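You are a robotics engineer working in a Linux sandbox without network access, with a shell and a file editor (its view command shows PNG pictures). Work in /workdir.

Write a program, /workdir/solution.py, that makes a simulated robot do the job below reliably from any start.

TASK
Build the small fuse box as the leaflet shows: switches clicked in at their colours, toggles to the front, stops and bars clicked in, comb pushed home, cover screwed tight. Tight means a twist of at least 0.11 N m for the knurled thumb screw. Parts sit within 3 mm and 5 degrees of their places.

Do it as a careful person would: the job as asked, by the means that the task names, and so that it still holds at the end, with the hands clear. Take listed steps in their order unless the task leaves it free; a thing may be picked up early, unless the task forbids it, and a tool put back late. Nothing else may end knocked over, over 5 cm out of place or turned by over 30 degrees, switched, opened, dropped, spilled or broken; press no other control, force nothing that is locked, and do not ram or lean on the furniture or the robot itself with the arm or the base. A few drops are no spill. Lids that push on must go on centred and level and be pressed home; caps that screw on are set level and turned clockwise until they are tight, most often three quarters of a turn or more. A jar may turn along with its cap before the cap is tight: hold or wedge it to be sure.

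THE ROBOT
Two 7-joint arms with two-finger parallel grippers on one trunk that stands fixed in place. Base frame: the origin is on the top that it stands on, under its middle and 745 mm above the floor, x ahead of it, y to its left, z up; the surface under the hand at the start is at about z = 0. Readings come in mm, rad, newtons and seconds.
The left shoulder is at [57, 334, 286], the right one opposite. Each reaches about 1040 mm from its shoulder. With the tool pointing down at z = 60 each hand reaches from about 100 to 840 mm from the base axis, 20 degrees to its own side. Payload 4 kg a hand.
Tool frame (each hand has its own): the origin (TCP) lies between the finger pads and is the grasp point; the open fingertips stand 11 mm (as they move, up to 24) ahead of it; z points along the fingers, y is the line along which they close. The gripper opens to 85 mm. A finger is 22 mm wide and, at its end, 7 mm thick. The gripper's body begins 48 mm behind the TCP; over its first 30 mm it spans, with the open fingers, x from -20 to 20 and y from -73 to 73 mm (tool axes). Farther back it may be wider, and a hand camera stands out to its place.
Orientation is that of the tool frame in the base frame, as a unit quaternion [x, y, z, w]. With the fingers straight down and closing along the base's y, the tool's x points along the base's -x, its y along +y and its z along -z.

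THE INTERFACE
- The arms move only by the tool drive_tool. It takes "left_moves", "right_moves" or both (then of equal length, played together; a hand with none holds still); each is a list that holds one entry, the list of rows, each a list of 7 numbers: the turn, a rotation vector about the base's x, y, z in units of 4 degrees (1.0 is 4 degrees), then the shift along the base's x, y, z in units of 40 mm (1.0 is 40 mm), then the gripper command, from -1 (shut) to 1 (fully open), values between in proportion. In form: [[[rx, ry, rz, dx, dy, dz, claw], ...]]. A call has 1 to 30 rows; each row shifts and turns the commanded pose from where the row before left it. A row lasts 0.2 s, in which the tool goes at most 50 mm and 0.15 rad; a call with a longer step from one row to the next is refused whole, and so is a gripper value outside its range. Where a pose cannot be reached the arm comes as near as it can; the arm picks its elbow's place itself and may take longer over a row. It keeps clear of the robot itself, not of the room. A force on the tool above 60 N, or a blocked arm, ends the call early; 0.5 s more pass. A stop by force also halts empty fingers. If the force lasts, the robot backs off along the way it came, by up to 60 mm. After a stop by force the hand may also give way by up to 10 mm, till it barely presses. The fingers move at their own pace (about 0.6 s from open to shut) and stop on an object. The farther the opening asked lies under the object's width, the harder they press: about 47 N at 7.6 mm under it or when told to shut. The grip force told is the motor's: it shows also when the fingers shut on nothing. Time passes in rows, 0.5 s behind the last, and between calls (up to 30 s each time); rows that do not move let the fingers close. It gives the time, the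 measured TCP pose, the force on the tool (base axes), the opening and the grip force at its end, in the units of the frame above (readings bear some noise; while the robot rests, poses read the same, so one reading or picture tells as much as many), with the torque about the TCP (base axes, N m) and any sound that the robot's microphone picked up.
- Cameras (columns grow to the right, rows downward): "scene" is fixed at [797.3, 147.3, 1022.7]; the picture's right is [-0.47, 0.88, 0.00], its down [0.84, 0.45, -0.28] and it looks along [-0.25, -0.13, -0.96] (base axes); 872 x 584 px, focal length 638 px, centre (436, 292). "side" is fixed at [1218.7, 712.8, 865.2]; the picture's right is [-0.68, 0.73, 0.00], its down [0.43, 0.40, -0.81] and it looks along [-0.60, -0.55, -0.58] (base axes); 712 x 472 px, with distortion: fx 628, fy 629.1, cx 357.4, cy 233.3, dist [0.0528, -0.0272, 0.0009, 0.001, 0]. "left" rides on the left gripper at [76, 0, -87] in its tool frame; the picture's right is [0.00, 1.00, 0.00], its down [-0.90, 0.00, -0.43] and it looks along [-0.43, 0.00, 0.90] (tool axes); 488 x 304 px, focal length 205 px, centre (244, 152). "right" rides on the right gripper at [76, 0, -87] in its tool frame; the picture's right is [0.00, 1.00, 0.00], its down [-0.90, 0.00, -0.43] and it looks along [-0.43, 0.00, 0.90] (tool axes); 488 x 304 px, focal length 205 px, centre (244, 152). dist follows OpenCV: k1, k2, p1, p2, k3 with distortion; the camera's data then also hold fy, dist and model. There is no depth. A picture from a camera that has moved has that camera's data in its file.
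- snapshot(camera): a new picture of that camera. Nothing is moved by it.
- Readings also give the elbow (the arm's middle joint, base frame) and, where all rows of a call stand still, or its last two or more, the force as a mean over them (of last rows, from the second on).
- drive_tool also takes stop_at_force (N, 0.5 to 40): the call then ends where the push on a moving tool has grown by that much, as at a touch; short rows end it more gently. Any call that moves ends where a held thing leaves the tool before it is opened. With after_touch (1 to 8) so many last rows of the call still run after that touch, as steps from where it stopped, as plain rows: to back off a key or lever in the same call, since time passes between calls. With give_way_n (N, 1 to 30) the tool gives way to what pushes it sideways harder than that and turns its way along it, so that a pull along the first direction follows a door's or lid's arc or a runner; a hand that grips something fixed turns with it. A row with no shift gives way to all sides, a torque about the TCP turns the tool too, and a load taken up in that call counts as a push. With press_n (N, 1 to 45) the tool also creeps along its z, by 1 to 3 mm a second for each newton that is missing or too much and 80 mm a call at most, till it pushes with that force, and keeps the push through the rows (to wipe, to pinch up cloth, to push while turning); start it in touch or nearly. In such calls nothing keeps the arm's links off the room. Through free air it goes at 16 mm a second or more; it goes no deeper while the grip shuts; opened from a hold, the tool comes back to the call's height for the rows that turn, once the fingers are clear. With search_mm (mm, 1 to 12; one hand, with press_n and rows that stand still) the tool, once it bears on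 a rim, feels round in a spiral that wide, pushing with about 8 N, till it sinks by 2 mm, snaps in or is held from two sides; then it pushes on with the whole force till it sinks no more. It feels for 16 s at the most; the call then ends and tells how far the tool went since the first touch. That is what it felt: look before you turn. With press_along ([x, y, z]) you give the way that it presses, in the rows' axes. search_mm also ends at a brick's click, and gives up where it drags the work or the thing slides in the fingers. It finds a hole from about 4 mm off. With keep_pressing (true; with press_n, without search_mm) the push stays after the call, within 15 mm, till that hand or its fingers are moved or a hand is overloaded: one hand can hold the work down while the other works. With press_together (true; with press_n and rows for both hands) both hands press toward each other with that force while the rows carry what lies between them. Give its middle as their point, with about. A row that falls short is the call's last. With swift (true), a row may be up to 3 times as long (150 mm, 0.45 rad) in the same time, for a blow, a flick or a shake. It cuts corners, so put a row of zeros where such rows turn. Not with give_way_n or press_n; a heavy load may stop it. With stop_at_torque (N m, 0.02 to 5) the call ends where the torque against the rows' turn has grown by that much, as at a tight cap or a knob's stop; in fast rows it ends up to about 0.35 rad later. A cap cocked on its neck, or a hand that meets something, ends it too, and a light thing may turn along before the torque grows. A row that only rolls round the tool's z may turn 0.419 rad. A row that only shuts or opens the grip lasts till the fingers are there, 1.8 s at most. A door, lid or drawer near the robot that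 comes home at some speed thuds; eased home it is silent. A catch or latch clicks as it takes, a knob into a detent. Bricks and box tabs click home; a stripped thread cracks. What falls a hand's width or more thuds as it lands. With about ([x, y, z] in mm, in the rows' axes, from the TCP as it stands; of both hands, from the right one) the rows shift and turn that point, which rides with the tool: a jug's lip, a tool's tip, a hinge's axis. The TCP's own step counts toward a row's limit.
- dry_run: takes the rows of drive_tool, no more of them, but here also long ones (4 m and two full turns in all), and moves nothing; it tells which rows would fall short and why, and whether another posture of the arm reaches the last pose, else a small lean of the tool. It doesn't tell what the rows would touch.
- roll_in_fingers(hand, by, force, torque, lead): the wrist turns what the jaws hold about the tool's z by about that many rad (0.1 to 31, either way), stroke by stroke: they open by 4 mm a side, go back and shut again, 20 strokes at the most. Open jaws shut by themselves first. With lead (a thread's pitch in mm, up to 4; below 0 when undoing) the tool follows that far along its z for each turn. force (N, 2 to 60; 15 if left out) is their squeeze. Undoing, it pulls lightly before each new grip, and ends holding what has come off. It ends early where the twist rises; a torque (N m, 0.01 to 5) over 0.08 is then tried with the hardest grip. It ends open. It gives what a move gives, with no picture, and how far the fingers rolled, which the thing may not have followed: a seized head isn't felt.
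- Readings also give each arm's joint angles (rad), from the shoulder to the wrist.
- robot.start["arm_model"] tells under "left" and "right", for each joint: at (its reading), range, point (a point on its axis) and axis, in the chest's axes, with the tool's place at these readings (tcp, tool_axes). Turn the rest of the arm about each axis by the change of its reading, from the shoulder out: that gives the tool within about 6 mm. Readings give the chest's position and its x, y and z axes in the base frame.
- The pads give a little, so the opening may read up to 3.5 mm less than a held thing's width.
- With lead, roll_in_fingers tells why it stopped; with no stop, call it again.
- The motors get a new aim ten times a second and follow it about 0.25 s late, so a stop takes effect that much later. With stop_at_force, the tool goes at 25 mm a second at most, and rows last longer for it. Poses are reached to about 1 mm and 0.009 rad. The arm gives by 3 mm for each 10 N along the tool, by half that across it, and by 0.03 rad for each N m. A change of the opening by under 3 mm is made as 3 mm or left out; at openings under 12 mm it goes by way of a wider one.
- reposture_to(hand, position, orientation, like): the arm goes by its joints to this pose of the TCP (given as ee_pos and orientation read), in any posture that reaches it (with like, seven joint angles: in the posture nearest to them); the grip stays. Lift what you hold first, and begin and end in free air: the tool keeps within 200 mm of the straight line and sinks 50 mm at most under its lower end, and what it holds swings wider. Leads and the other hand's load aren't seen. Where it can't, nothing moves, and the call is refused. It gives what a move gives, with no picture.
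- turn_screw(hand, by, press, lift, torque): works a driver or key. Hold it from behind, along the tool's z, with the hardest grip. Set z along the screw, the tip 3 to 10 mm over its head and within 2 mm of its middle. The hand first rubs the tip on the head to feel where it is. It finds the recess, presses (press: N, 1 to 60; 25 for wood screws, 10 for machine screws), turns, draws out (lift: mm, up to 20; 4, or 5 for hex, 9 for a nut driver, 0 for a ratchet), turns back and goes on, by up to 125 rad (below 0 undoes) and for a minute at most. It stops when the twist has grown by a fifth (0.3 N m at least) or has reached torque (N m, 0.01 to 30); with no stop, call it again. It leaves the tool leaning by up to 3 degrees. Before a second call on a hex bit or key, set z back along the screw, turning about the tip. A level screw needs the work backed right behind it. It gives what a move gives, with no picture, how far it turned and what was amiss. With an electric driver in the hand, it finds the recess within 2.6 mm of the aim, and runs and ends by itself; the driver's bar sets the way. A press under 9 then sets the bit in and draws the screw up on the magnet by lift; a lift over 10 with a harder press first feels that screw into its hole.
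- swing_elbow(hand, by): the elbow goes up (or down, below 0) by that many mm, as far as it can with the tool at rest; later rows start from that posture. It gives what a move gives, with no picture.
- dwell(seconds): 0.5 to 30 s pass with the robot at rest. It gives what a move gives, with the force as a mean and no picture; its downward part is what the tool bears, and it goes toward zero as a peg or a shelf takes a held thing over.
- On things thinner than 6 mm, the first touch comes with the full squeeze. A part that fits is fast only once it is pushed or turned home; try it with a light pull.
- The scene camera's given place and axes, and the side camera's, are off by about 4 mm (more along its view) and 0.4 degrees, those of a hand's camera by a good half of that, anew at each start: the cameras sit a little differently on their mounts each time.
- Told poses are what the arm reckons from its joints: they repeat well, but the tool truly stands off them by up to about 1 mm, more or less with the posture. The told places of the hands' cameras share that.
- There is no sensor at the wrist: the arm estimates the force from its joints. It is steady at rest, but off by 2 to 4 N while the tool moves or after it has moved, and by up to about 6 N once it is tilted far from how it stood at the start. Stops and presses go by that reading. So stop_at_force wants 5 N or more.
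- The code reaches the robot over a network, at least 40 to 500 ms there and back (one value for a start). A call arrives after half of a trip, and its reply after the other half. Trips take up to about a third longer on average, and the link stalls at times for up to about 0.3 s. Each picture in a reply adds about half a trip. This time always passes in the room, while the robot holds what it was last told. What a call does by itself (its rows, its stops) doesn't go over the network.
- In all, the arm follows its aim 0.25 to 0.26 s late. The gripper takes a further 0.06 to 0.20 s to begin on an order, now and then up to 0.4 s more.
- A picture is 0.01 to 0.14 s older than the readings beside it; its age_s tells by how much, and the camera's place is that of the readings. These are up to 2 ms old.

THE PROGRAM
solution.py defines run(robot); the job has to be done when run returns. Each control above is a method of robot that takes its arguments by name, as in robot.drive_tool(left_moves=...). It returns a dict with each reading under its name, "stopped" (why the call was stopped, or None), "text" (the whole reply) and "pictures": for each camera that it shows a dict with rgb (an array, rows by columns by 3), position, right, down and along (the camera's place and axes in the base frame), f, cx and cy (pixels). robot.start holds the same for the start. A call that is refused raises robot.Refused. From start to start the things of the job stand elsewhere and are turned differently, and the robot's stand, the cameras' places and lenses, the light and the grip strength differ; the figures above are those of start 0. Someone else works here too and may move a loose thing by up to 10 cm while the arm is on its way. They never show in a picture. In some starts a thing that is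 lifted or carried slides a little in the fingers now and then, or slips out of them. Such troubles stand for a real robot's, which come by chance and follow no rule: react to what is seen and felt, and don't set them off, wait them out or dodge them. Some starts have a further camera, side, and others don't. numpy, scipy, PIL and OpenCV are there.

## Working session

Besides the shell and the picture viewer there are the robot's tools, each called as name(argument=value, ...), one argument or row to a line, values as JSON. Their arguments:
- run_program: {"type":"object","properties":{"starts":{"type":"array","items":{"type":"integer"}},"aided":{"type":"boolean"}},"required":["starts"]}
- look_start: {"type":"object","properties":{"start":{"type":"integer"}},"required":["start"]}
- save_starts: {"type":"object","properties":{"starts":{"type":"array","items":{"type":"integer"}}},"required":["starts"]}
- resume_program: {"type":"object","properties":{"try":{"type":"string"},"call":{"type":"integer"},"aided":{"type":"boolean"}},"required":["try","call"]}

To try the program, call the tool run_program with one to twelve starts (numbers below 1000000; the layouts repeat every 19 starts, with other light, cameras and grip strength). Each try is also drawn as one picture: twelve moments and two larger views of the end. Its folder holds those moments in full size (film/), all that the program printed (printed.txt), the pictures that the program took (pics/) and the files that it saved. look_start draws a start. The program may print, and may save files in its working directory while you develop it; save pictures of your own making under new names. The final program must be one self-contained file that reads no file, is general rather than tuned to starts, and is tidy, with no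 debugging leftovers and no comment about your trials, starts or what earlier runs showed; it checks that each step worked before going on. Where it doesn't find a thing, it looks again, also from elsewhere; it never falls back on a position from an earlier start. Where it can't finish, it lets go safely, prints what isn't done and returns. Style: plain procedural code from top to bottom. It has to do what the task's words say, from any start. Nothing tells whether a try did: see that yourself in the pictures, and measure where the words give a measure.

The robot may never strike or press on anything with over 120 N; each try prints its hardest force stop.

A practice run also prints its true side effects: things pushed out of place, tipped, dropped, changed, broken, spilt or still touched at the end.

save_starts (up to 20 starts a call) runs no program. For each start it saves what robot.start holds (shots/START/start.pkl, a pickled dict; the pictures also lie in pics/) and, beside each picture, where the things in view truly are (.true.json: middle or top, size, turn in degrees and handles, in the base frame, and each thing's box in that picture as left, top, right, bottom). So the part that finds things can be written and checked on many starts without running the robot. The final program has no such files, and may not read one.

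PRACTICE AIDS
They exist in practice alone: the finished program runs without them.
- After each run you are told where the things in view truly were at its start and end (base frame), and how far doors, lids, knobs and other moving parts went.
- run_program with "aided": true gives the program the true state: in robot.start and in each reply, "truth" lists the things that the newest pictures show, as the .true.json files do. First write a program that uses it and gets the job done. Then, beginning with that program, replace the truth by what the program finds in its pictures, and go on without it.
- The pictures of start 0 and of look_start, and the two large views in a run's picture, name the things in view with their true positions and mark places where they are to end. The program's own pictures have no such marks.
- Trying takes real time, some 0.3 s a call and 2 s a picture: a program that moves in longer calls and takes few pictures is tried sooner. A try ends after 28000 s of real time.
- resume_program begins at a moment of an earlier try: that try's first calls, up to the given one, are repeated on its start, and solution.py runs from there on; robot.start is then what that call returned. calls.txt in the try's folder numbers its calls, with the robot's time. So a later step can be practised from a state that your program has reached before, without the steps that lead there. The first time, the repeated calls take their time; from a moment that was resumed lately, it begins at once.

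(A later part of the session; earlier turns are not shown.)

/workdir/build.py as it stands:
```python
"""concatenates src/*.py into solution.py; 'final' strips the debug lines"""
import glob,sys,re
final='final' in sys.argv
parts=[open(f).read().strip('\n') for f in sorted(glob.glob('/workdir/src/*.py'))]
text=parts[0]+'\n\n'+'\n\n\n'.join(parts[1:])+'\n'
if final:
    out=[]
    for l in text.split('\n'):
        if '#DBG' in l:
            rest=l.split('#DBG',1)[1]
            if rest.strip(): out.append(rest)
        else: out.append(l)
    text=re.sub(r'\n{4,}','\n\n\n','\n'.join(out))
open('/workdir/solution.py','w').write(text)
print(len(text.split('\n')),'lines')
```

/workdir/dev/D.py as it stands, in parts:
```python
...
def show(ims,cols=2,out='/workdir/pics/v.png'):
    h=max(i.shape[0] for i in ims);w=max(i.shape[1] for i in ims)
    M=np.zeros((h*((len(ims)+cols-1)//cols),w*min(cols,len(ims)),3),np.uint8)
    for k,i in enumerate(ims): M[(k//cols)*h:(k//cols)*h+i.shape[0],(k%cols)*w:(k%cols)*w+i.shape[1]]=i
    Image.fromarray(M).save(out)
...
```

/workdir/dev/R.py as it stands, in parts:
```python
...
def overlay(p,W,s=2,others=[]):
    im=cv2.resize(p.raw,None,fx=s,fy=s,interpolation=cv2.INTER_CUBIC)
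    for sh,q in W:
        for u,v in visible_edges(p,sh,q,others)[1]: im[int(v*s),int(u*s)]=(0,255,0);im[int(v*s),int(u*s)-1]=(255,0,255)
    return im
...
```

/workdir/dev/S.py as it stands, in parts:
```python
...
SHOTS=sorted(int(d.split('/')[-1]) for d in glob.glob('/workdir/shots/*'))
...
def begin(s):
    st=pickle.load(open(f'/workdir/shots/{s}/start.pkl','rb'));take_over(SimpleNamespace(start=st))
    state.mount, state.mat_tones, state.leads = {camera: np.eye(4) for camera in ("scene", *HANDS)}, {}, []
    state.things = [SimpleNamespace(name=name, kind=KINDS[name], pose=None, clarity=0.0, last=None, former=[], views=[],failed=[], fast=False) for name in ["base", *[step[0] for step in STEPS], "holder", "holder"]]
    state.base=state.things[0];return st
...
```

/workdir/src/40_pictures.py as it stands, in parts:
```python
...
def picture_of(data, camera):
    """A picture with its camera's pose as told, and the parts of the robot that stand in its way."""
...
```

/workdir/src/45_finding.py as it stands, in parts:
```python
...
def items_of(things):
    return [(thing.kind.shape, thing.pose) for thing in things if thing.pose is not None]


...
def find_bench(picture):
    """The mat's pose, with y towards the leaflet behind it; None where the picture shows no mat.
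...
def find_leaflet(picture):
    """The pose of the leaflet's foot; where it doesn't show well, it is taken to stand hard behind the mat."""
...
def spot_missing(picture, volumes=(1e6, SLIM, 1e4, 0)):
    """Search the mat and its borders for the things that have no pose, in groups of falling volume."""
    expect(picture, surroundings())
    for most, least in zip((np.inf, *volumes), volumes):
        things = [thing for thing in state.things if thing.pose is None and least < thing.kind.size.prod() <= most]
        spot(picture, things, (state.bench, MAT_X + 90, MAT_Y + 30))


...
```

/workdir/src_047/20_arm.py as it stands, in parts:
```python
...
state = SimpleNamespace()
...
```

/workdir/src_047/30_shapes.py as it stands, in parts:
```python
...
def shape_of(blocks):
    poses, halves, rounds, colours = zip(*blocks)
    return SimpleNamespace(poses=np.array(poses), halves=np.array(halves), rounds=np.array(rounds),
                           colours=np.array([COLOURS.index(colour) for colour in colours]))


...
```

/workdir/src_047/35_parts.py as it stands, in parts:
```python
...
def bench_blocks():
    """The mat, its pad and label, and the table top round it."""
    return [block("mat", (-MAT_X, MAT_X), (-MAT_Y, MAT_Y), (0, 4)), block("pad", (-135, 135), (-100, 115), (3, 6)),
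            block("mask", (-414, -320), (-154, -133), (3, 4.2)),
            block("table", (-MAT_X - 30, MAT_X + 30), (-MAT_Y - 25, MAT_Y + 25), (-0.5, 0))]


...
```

```bash
cd /workdir && grep -n -E "=====|feel|thread|felt|hold|lined|put down|sits|gripped|near|stopped|base" runs/047_start114/log.txt | awk -F'[][ ]' '$2>845 && $2<1075' | cut -d: -f2- | cut -c1-150 | head -90
```

```text
[848 1282]   gripped 21.30 F [-1.1,-0.3,1.6] err [-0.2,0.1,-0.4]
[850 1286]   hold [-0.7,-0.3,-0.6] [0.,-0.5,-0.] share 0.76 firm 0.31 px 1.71  w 21.30
[855 1296]   hold [2.,-0.3,-1.2] [0.,-0.2,-0.] share 0.65 firm 0.45 px 1.33  w 21.30
[855 1296]   base [0.5,-2.2,0.9] [0.,0.1,0.1] share 0.85
[860 1304]   base [0.1,-0.2,-0.1] [-0.,0.,0.2] share 0.82
[860 1304]   lined up [-0.1,-0.2,-0.2] 0.16
[864 1309]   feel 0.00 0.00 [-0.2,0.8,2.] [-1.3,-0.2,0.1]
[865 1310]   felt in [0.1,-0.5,-3.8] [-1.5,0.7,3.2]
[866 1310]   * drive_tool stopped in row 6 (left hand): the arm was blocked; the commanded pose is now the measured  [] 
[867 1313]   thread False [-0.4,3.3,-3.3] pulled [0.1,0.4,4.2] [-0.7,-0.1,-0.8]
[873 1319]   feel 0.00 -0.70 [-0.4,1.2,1.3] [0.6,-0.6,0.1]
[874 1319]   felt in [-0.,-1.1,-3.5] [2.1,-0.9,2.9]
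[876 1322]   thread False [-1.6,6.4,-3.8] pulled [-0.4,-0.6,4.6] [-0.4,0.4,-1.6]
[882 1328]   feel -0.70 0.00 [1.2,-0.3,2.3] [-0.6,0.,0.3]
[883 1329]   felt in [-0.3,-0.4,-3.9] [-1.2,-1.,2.4]
[885 1332]   thread False [-2.7,6.8,-3.8] pulled [-1.,0.2,4.1] [-0.5,0.1,-1.6]
[891 1338]   feel 0.70 0.00 [-1.1,0.3,2.3] [-0.3,-0.1,0.3]
[892 1339]   felt in [0.9,-0.4,-3.8] [1.,-0.1,3.2]
[894 1341]   thread False [-1.1,6.5,-3.7] pulled [0.1,0.2,3.9] [-0.8,0.2,-2.3]
[900 1347]   feel 0.00 0.70 [-0.,-0.5,1.8] [0.7,0.2,0.]
[901 1348]   felt in [0.2,-0.2,-3.8] [-0.4,1.1,3.4]
[903 1351]   thread False [-1.7,7.4,-3.8] pulled [-0.1,-1.2,5.3] [-0.9,1.3,-0.9]
[909 1357]   feel -0.70 -0.70 [0.3,0.6,1.1] [-0.4,-1.3,0.9]
[910 1358]   felt in [-0.,-1.1,-3.4] [-0.8,-2.3,3.4]
[912 1360]   thread False [-2.1,6.3,-3.8] pulled [0.,0.4,4.7] [-1.2,-0.7,-1.4]
[916 1365]   feel 0.70 -0.70 [-0.2,1.3,2.8] [-0.7,-0.1,1.]
[917 1366]   felt in [1.,-1.4,-3.8] [0.9,-0.8,3.5]
[919 1368]   thread False [-0.9,5.9,-3.9] pulled [0.1,-0.1,4.1] [-0.8,0.9,-2.9]
[925 1374]   feel -0.70 0.70 [0.9,-0.5,2.4] [0.4,0.2,0.5]
[926 1375]   felt in [0.1,0.2,-3.8] [-0.4,-0.5,3.]
[928 1378]   thread False [-2.3,7.6,-3.9] pulled [-0.3,0.3,5.1] [-0.5,0.6,-1.9]
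[933 1383]   feel 0.70 0.70 [-0.7,-0.1,1.9] [0.4,-0.9,1.2]
[934 1384]   felt in [0.4,0.2,-3.6] [2.3,-0.5,2.8]
[936 1387]   thread False [-1.2,7.8,-3.8] pulled [-0.3,0.,4.6] [-0.5,-0.6,-1.8]
[942 1393]   feel 0.00 -1.40 [-0.3,1.,1.7] [1.,-0.9,1.9]
[943 1394]   felt in [-0.1,-0.8,-2.3] [0.4,-1.7,4.9]
[945 1396]   thread False [-1.9,7.1,-3.2] pulled [-0.1,0.8,4.4] [0.5,0.3,-1.7]
[951 1403]   feel -1.40 0.00 [1.4,0.2,1.5] [1.,-0.9,0.2]
[952 1403]   felt in [-0.7,-0.,-4.] [-1.2,0.5,2.9]
[954 1406]   thread False [-2.6,7.6,-3.8] pulled [0.2,-1.2,5.5] [0.2,0.2,-1.4]
[960 1412]   feel 1.40 0.00 [-2.1,0.1,2.2] [-0.6,-0.5,1.6]
[961 1413]   felt in [0.9,-0.1,-3.7] [0.8,-1.4,2.8]
[963 1416]   thread False [-0.6,7.8,-3.4] pulled [0.,-0.4,4.8] [0.6,-0.1,-1.6]
[969 1422]   feel 0.00 1.40 [0.7,-1.2,2.1] [-0.8,0.2,0.6]
[970 1422]   * drive_tool stopped in row 1 (left hand): the force on the tool changed by as much as was asked; the c [] 
[970 1423]   felt in [0.3,-0.3,1.1] [-0.3,0.7,0.4]
[972 1426]   thread False [-1.2,7.8,1.2] pulled [-0.2,0.,4.1] [-1.3,0.1,-0.9]
[980 1435]   hold [-0.1,-0.4,-2.7] [-0.,12.4,-0.] share 0.91 firm 0.38 px 3.86 SLID w 21.30
[980 1435] put down at [496.,196.,22.] 0.30 z row [-0.,0.,1.] tool z [-0.3,48.5,-75.8]
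[1003 1474]   near [-0.2,0.2,0.] 0.00 share 0.79 wide 38
[1008 1479]   gripped 22.10 F [0.,-0.7,1.7] err [-0.4,0.2,0.2]
[1010 1482]   hold [-0.,-0.5,-0.1] [0.,-0.,0.] share 0.94 firm 0.77 px 0.20  w 22.10
[1010 1482] put down at [508.,265.,19.4] -179.70 z row [0.,1.,0.] tool z [-0.3,63.6,-63.6]
[1028 1522]   near [-0.7,-5.3,0.1] 0.21 share 0.45 wide 38
[1054 1580]   near [0.2,-0.2,0.2] 0.29 share 0.85 wide 38
[1057 1584]   gripped 21.30 F [-0.8,0.4,-0.4] err [-0.3,0.1,-0.4]
[1059 1587]   hold [0.1,0.2,0.3] [-0.,-0.,0.] share 0.95 firm 0.78 px 0.43  w 21.30
[1062 1592]   hold [-0.2,0.1,-0.4] [-0.,-0.,0.] share 0.75 firm 0.58 px 0.55  w 21.30
[1062 1592]   base [-0.,0.3,-0.4] [0.,0.,-0.1] share 0.74
[1065 1599]   base [-0.,-0.5,-0.1] [0.1,0.,-0.] share 0.74
[1065 1599]   lined up [0.,0.7,-0.1] 0.10
[1069 1604]   feel 0.00 0.00 [-0.8,-1.2,2.4] [-0.3,-0.4,2.]
[1070 1604]   * drive_tool stopped in row 1 (left hand): the force on the tool changed by as much as was asked; the c [] 
[1070 1606]   felt in [-0.7,-1.4,0.3] [0.6,-2.4,1.4]
[1072 1608]   thread True [-2.2,5.3,-0.] pulled [-0.1,1.4,0.] [0.2,-3.4,-6.3]
```

```bash
cd /workdir && grep -E "=====|DROPPED|hold|put down|gripped|near|plan|spot scene|sits|push|down" runs/047_start121/log.txt | awk -F'[][ ]' '$2>490 && $2<720' | cut -c1-125 | head -75
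```

```text
[492 823] plan left cost 0.86 grip 7.80 True tool [699.9,180.4,161.6] 44.95 lean 0.08
[497 832] plan left cost 0.41 grip 7.80 True tool [700.5,180.3,161.6] 44.68 lean 0.08
[503 841]   near [0.,-0.2,-0.] 0.32 share 0.89 wide 23.80
[508 847]   gripped 8.20 F [-1.6,0.6,0.7] err [-0.1,-0.3,0.2]
[509 849] DROPPED green bar [701.1,180.1,105.6] kit [50.2,-280.2,94.1] []
[515 862] survey: missing ['holder']
[515 862] plan left cost 8.58 grip 80 False tool [719.,164.3,138.4] 135.38 lean 0.08
[518 880] plan left cost 7.68 grip 80 False tool [718.9,164.4,138.3] 135.72 lean 0.08
[522 889]   near [0.4,-0.1,-0.1] 0.34 share 0.91 wide 85.00
[525 894]   gripped 79.90 F [-1.5,0.3,0.6] err [0.4,-0.2,0.5]
[527 897]   hold [-0.5,0.3,-0.2] [-0.1,0.,0.1] share 1.05 firm 0.88 px 0.96  w 79.90
[527 897] put down at [701.,110.,16.] -0.05 z row [-0.,1.,0.] tool z [-0.,-0.,-90.]
[532 912] plan right cost 5.56 grip 80 False tool [702.,102.1,141.4] 89.95 lean 60.00
[541 934] plan right cost 4.67 grip 80 False tool [703.,102.8,141.4] 90.14 lean 59.99
[547 945]   near [-0.3,0.1,-0.1] 0.31 share 0.89 wide 85.00
[552 951]   gripped 79.90 F [-1.7,1.,-0.1] err [-0.2,-0.3,0.1]
[554 954]   hold [0.1,-0.3,0.5] [0.2,0.,-0.2] share 1.16 firm 0.99 px 0.69  w 79.90
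[554 954] put down at [634.,205.,19.8] -90.05 z row [0.,-0.,1.] tool z [45.,-0.,-77.9]
[562 976] plan left cost 1.31 grip 7.80 True tool [635.,205.3,161.6] 89.95 lean 0.08
[569 995] plan left cost 0.42 grip 7.80 True tool [632.6,205.3,161.6] 89.63 lean 0.08
[575 1004]   near [0.4,0.1,-0.] 0.67 share 0.86 wide 23.80
[580 1009]   gripped 8.20 F [-0.2,0.1,0.6] err [-0.2,-0.,0.3]
[582 1012]   hold [-0.2,0.4,0.2] [-0.,-0.,0.] share 1.10 firm 0.93 px 0.15  w 8.20
[583 1016] DROPPED green bar [592.3,118.2,142.5] kit [74.5,-156.8,132.4] ['thud']
[589 1029] survey: missing ['holder']
[589 1029] plan left cost 9.16 grip 21.60 False tool [604.8,119.7,152.4] 62.50 lean 0.08
[594 1049] plan left cost 8.26 grip 21.60 False tool [604.6,119.1,152.4] 62.27 lean 0.08
[600 1063]   near [-0.4,-0.7,0.] 0.13 share 0.81 wide 37.60
[605 1069]   gripped 22.10 F [-0.6,0.8,0.7] err [0.1,-0.3,-0.7]
[607 1072]   hold [0.1,0.6,-0.2] [0.,-0.1,0.1] share 0.97 firm 0.80 px 0.09  w 22.10
[607 1072] put down at [635.,135.,16.] -0.05 z row [-0.,1.,0.] tool z [-0.,-0.,-90.]
[614 1091] plan left cost 5.27 grip 80 False tool [634.6,127.3,142.4] 89.95 lean 38.00
[619 1102] plan left cost 10.34 grip 80 False tool [628.6,151.1,145.8] 89.88 lean 45.00
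[624 1112] plan left cost 5.34 grip 80 False tool [635.3,127.6,142.3] 90.38 lean 37.96
[628 1121] plan left cost 10.34 grip 80 False tool [627.4,151.5,145.8] 88.87 lean 45.00
[631 1130] plan left cost 5.29 grip 80 False tool [635.3,127.7,142.3] 90.02 lean 37.98
[636 1139] plan left cost 4.90 grip 80 False tool [636.3,128.4,142.4] 90.16 lean 38.00
[642 1150]   near [-0.6,-0.,-0.1] 0.10 share 1.00 wide 85.00
[645 1155]   gripped 79.90 F [0.7,-0.5,0.5] err [-0.6,-0.3,0.1]
[647 1158]   hold [0.,0.4,0.3] [0.1,0.,-0.2] share 1.04 firm 0.87 px 0.36  w 79.90
[647 1158] put down at [675.,319.,19.8] -0.05 z row [-0.,-0.,1.] tool z [-0.1,-70.9,-55.4]
[654 1178] plan left cost 0.88 grip 7.80 True tool [674.7,318.6,161.6] -0.05 lean 0.08
[659 1184] plan left cost 5.16 grip 80 False tool [673.8,346.6,142.4] 91.76 lean 38.01
[663 1192] plan left cost 4.66 grip 80 False tool [674.,346.,142.3] 91.91 lean 37.98
[669 1202]   near [0.4,-1.6,0.] 0.11 share 0.92 wide 85.00
[672 1207]   gripped 79.90 F [-2.1,1.5,0.] err [-0.4,-0.4,-0.4]
[674 1210]   hold [-0.2,0.2,-0.4] [-0.,-0.1,0.1] share 0.95 firm 0.78 px 0.74  w 79.90
[674 1210] put down at [688.,250.,19.8] -0.05 z row [-0.,-0.,1.] tool z [-0.1,-70.9,-55.4]
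[679 1233] plan left cost 0.90 grip 7.80 True tool [688.1,250.8,161.6] -0.05 lean 0.08
[684 1243] plan left cost 0.41 grip 7.80 True tool [688.4,251.6,161.6] 0.35 lean 0.08
[690 1252]   near [-0.,-0.2,-0.] 0.04 share 0.91 wide 23.80
[693 1256]   gripped 8.20 F [0.1,-0.3,0.8] err [-0.4,0.1,-0.3]
[695 1259]   hold [-0.2,-0.5,0.1] [-0.,-0.,0.] share 1.04 firm 0.87 px 0.21  w 8.20
[700 1265]   hold [-0.2,-0.,-0.1] [0.,-0.,-0.] share 0.87 firm 0.70 px 0.38  w 8.20
[709 1279]   down [0.3,-0.8,1.3] [0.2,0.1,1.6]
[714 1283]   push -71.9:2 -71.6:8 -71.5:14 -71.4:22 -71.3:26 -70.5:31 ['snap'] [-2.9,3.7,30.8]
[718 1288]   sits [0.3,0.1,-0.] 0.08 share 0.91
[718 1288] ===== comb cpu 125.82 MB 190
[718 1288] plan left cost 1.94 grip 11.80 True tool [327.2,-322.,157.1] -135.26 lean 0.08
```

```bash
cd /workdir/dev && cat > t59.py <<'E'
from S import *
rows=[]
for s in SHOTS:
    st=pickle.load(open(f'/workdir/shots/{s}/start.pkl','rb'));row=[s]
    for c in ('scene','left','right'):
        g=np.asarray(st['pictures'][c]['rgb'],np.float32).mean(axis=2)
        lap=np.abs(cv2.Laplacian(g,-1));gr=lambda im:np.hypot(cv2.Sobel(im,-1,1,0),cv2.Sobel(im,-1,0,1))
        a,b=gr(g),gr(cv2.GaussianBlur(g,(0,0),1.5));m=b>np.percentile(b,98)
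        row+=[np.percentile(lap,30),np.percentile(a[m],80)/np.percentile(b[m],80),st['pictures'][c]['f']]
    rows.append(row)
rows=np.array(rows)
for k,c in enumerate(('scene','left','right')):
    print(c,np.percentile(rows[:,1+3*k:4+3*k],[0,5,50,95,100],axis=0).T)
    print('  noisy',rows[np.argsort(-rows[:,1+3*k])[:5],0].astype(int),' blurred',rows[np.argsort(rows[:,2+3*k])[:5],0].astype(int),'small f',rows[np.argsort(rows[:,3+3*k])[:3],0].astype(int))
E
python t59.py; sleep 420; cat /tmp/s0.txt /tmp/s1.txt | wc -l; cat /tmp/s0.txt /tmp/s1.txt | grep -E "NO|BAD|rror|MISS|FALSE|TURN" | cut -c1-200
```

```text
scene [[  1.33   1.33   2.     3.67   4.  ]
 [  1.96   2.01   2.29   2.64   2.77]
 [479.2  572.84 697.6  802.3  802.3 ]]
  noisy [1028 1049 1051 1062 1059]  blurred [  32    1 1060 1019 1039] small f [1068   20 1063]
left [[  1.33   1.67   2.67   4.     4.67]
 [  1.58   1.67   2.08   2.46   2.66]
 [204.7  204.7  204.7  204.7  204.7 ]]
  noisy [  35 1060 1036    1   33]  blurred [  25 1026   22 1027   26] small f [0 1 2]
right [[  1.33   1.33   2.33   3.7    4.67]
 [  1.61   1.66   1.98   2.37   2.47]
 [204.7  204.7  204.7  204.7  204.7 ]]
  noisy [1013 1012 1064 1038 1030]  blurred [1074 1070 1004 1015 1009] small f [0 1 2]
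77
18 found 0.090 off 4 0.0  leaf 0.89 MISSED:screw 10s
22 found 0.090 off 5 0.1  leaf 0.69 MISSED:screw 10s
28 found 0.076 off 9 0.2  leaf 1.00 MISSED:screw 14s
1008 found 0.063 off 6 0.2  leaf 1.00 FALSE:green bar[470. 171.] 14s
21 found 0.070 off 8 0.3  leaf 1.00 MISSED:dark switch FALSE:green bar[628. -52.] 13s
1019 found 0.079 off 18 0.1  leaf 1.00 MISSED:dark switch MISSED:orange switch MISSED:yellow switch MISSED:orange switch MISSED:purple switch MISSED:purple switch MISSED:end stop MISSED:end stop FALSE
1035 found 0.072 off 7 0.2  leaf 0.79 MISSED:blue bar 14s
```

```bash
cd /workdir/dev && sleep 200; cat /tmp/s0.txt /tmp/s1.txt | wc -l; cat /tmp/s0.txt /tmp/s1.txt | grep -E "NO|BAD|rror|MISS|FALSE|TURN" | cut -c1-300 | grep -E "^10"; cat > t60.py <<'E'
from S import *
L.log=lambda *a:None
ims=[]
for s in map(int,sys.argv[1:]):
    st=begin(s);p=picture_of(st['pictures']['scene'],'scene');p.raw=np.asarray(st['pictures']['scene']['rgb'])
    state.bench=find_bench(p);state.leaflet=find_leaflet(p);spot_missing(p)
    im=overlay(p,items_of(state.things)+[(shape_of(bench_blocks()[:1]),state.bench)],1);cv2.putText(im,str(s),(5,20),0,0.7,(255,0,0),2);ims.append(im)
show(ims,2)
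E
python t60.py 1019 21 1008 1035
```

```text
108
1008 found 0.063 off 6 0.2  leaf 1.00 FALSE:green bar[470. 171.] 14s
1019 found 0.079 off 18 0.1  leaf 1.00 MISSED:dark switch MISSED:orange switch MISSED:yellow switch MISSED:orange switch MISSED:purple switch MISSED:purple switch MISSED:end stop MISSED:end stop FALSE:dark switch[710. 215.] FALSE:orange switch[642. 314.] FALSE:yellow switch[571. 243.] FALSE:orange s
1035 found 0.072 off 7 0.2  leaf 0.79 MISSED:blue bar 14s
1045 found 0.084 off 9 0.2  leaf 0.99 FALSE:end stop[470. 261.] 14s
1047 found 0.083 off 6 0.0  leaf 0.85 MISSED:dark switch MISSED:orange switch FALSE:orange switch[310. 233.] 19s
1065 found 0.078 off 8 0.4  leaf 1.00 MISSED:blue bar 13s
```

View /workdir/pics/v.png

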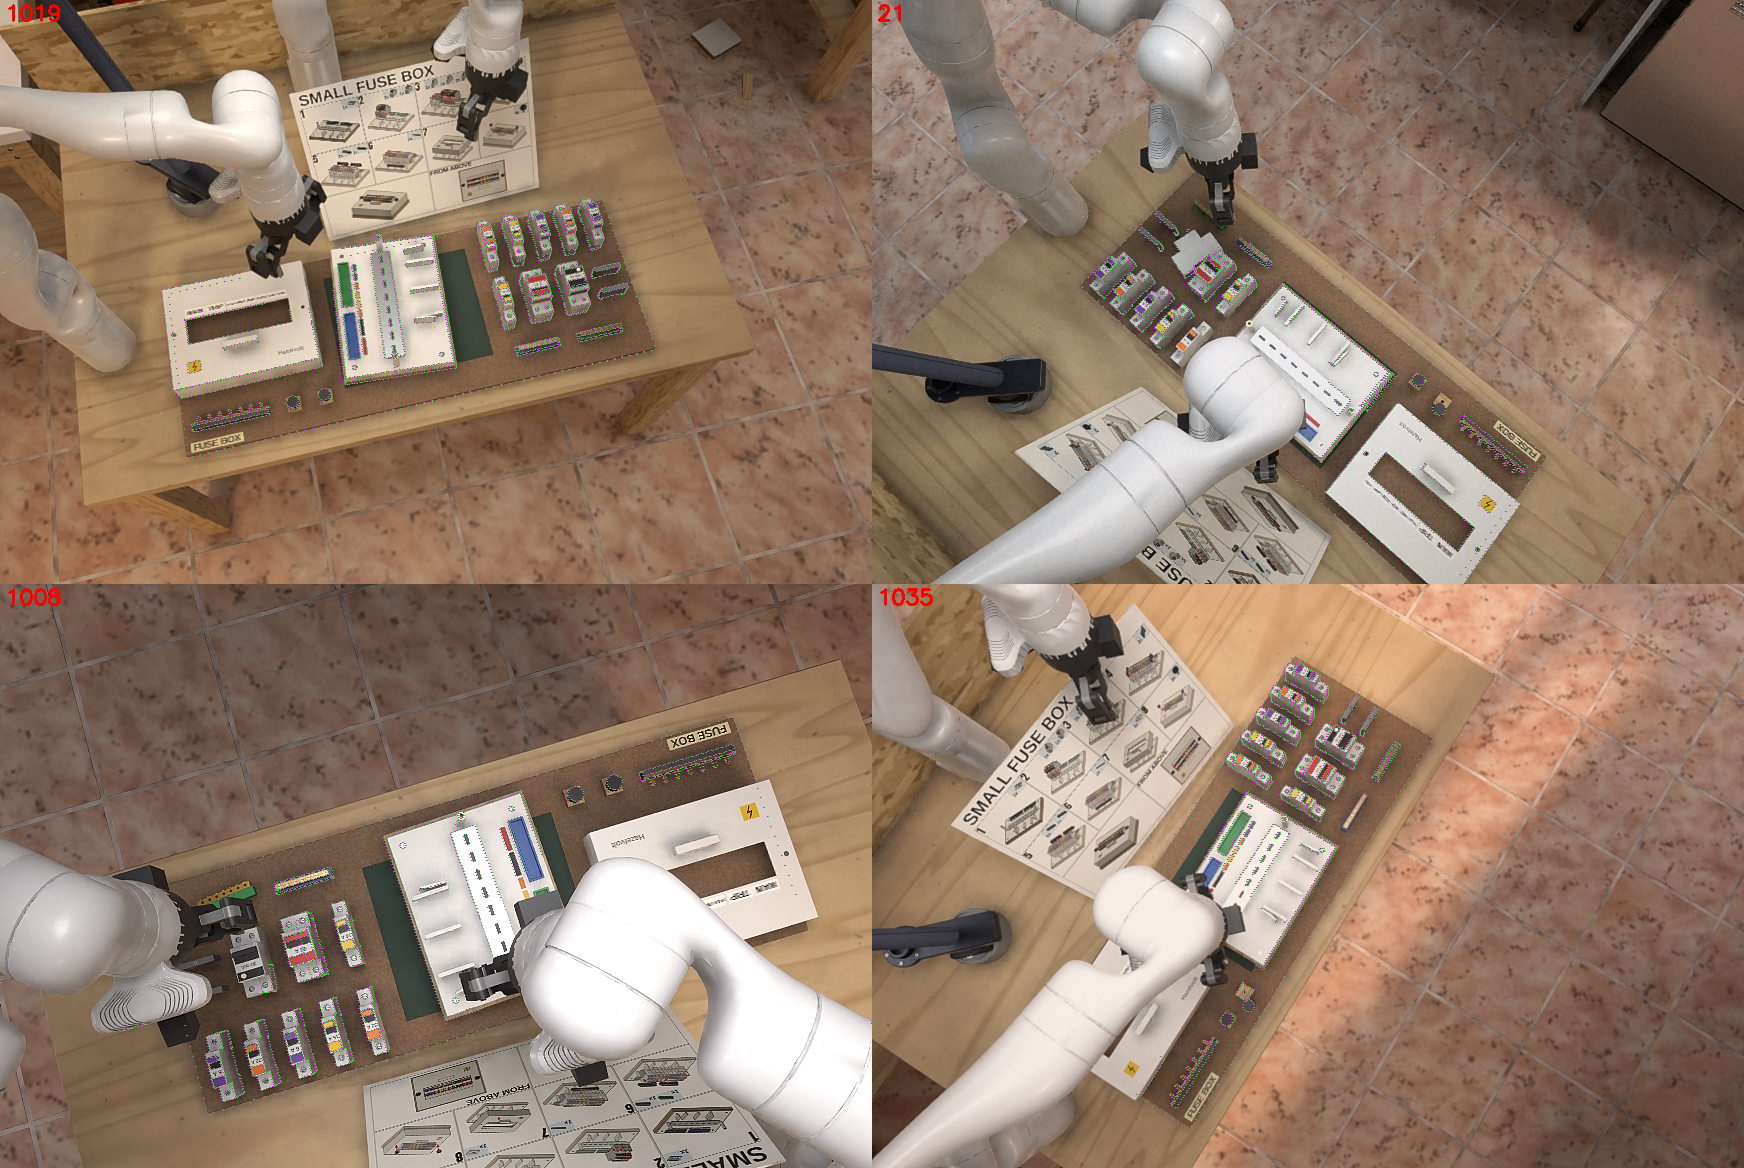

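```bash
cd /workdir && sleep 60; cat /tmp/s0.txt /tmp/s1.txt | wc -l; cat /tmp/s0.txt /tmp/s1.txt | grep -E "NO|BAD|rror|MISS|FALSE|TURN" | grep -E "^(10[67]|115)" | cut -c1-200; pkill -f t58.py; python build.py; cp -r src src_048; awk 'length>120 && !/#DBG/' solution.py
```

```text
119
1068 found 0.058 off 7 0.2  leaf 1.00 FALSE:orange switch[562. 331.] FALSE:end stop[556. 101.] 14s
1072 found 0.093 off 17 0.4  leaf 0.86 MISSED:comb FALSE:comb[ 572. -283.] 13s
1065 found 0.078 off 8 0.4  leaf 1.00 MISSED:blue bar 13s
1071 found 0.085 off 9 0.0  leaf 0.97 MISSED:orange switch 16s
2251 lines
```

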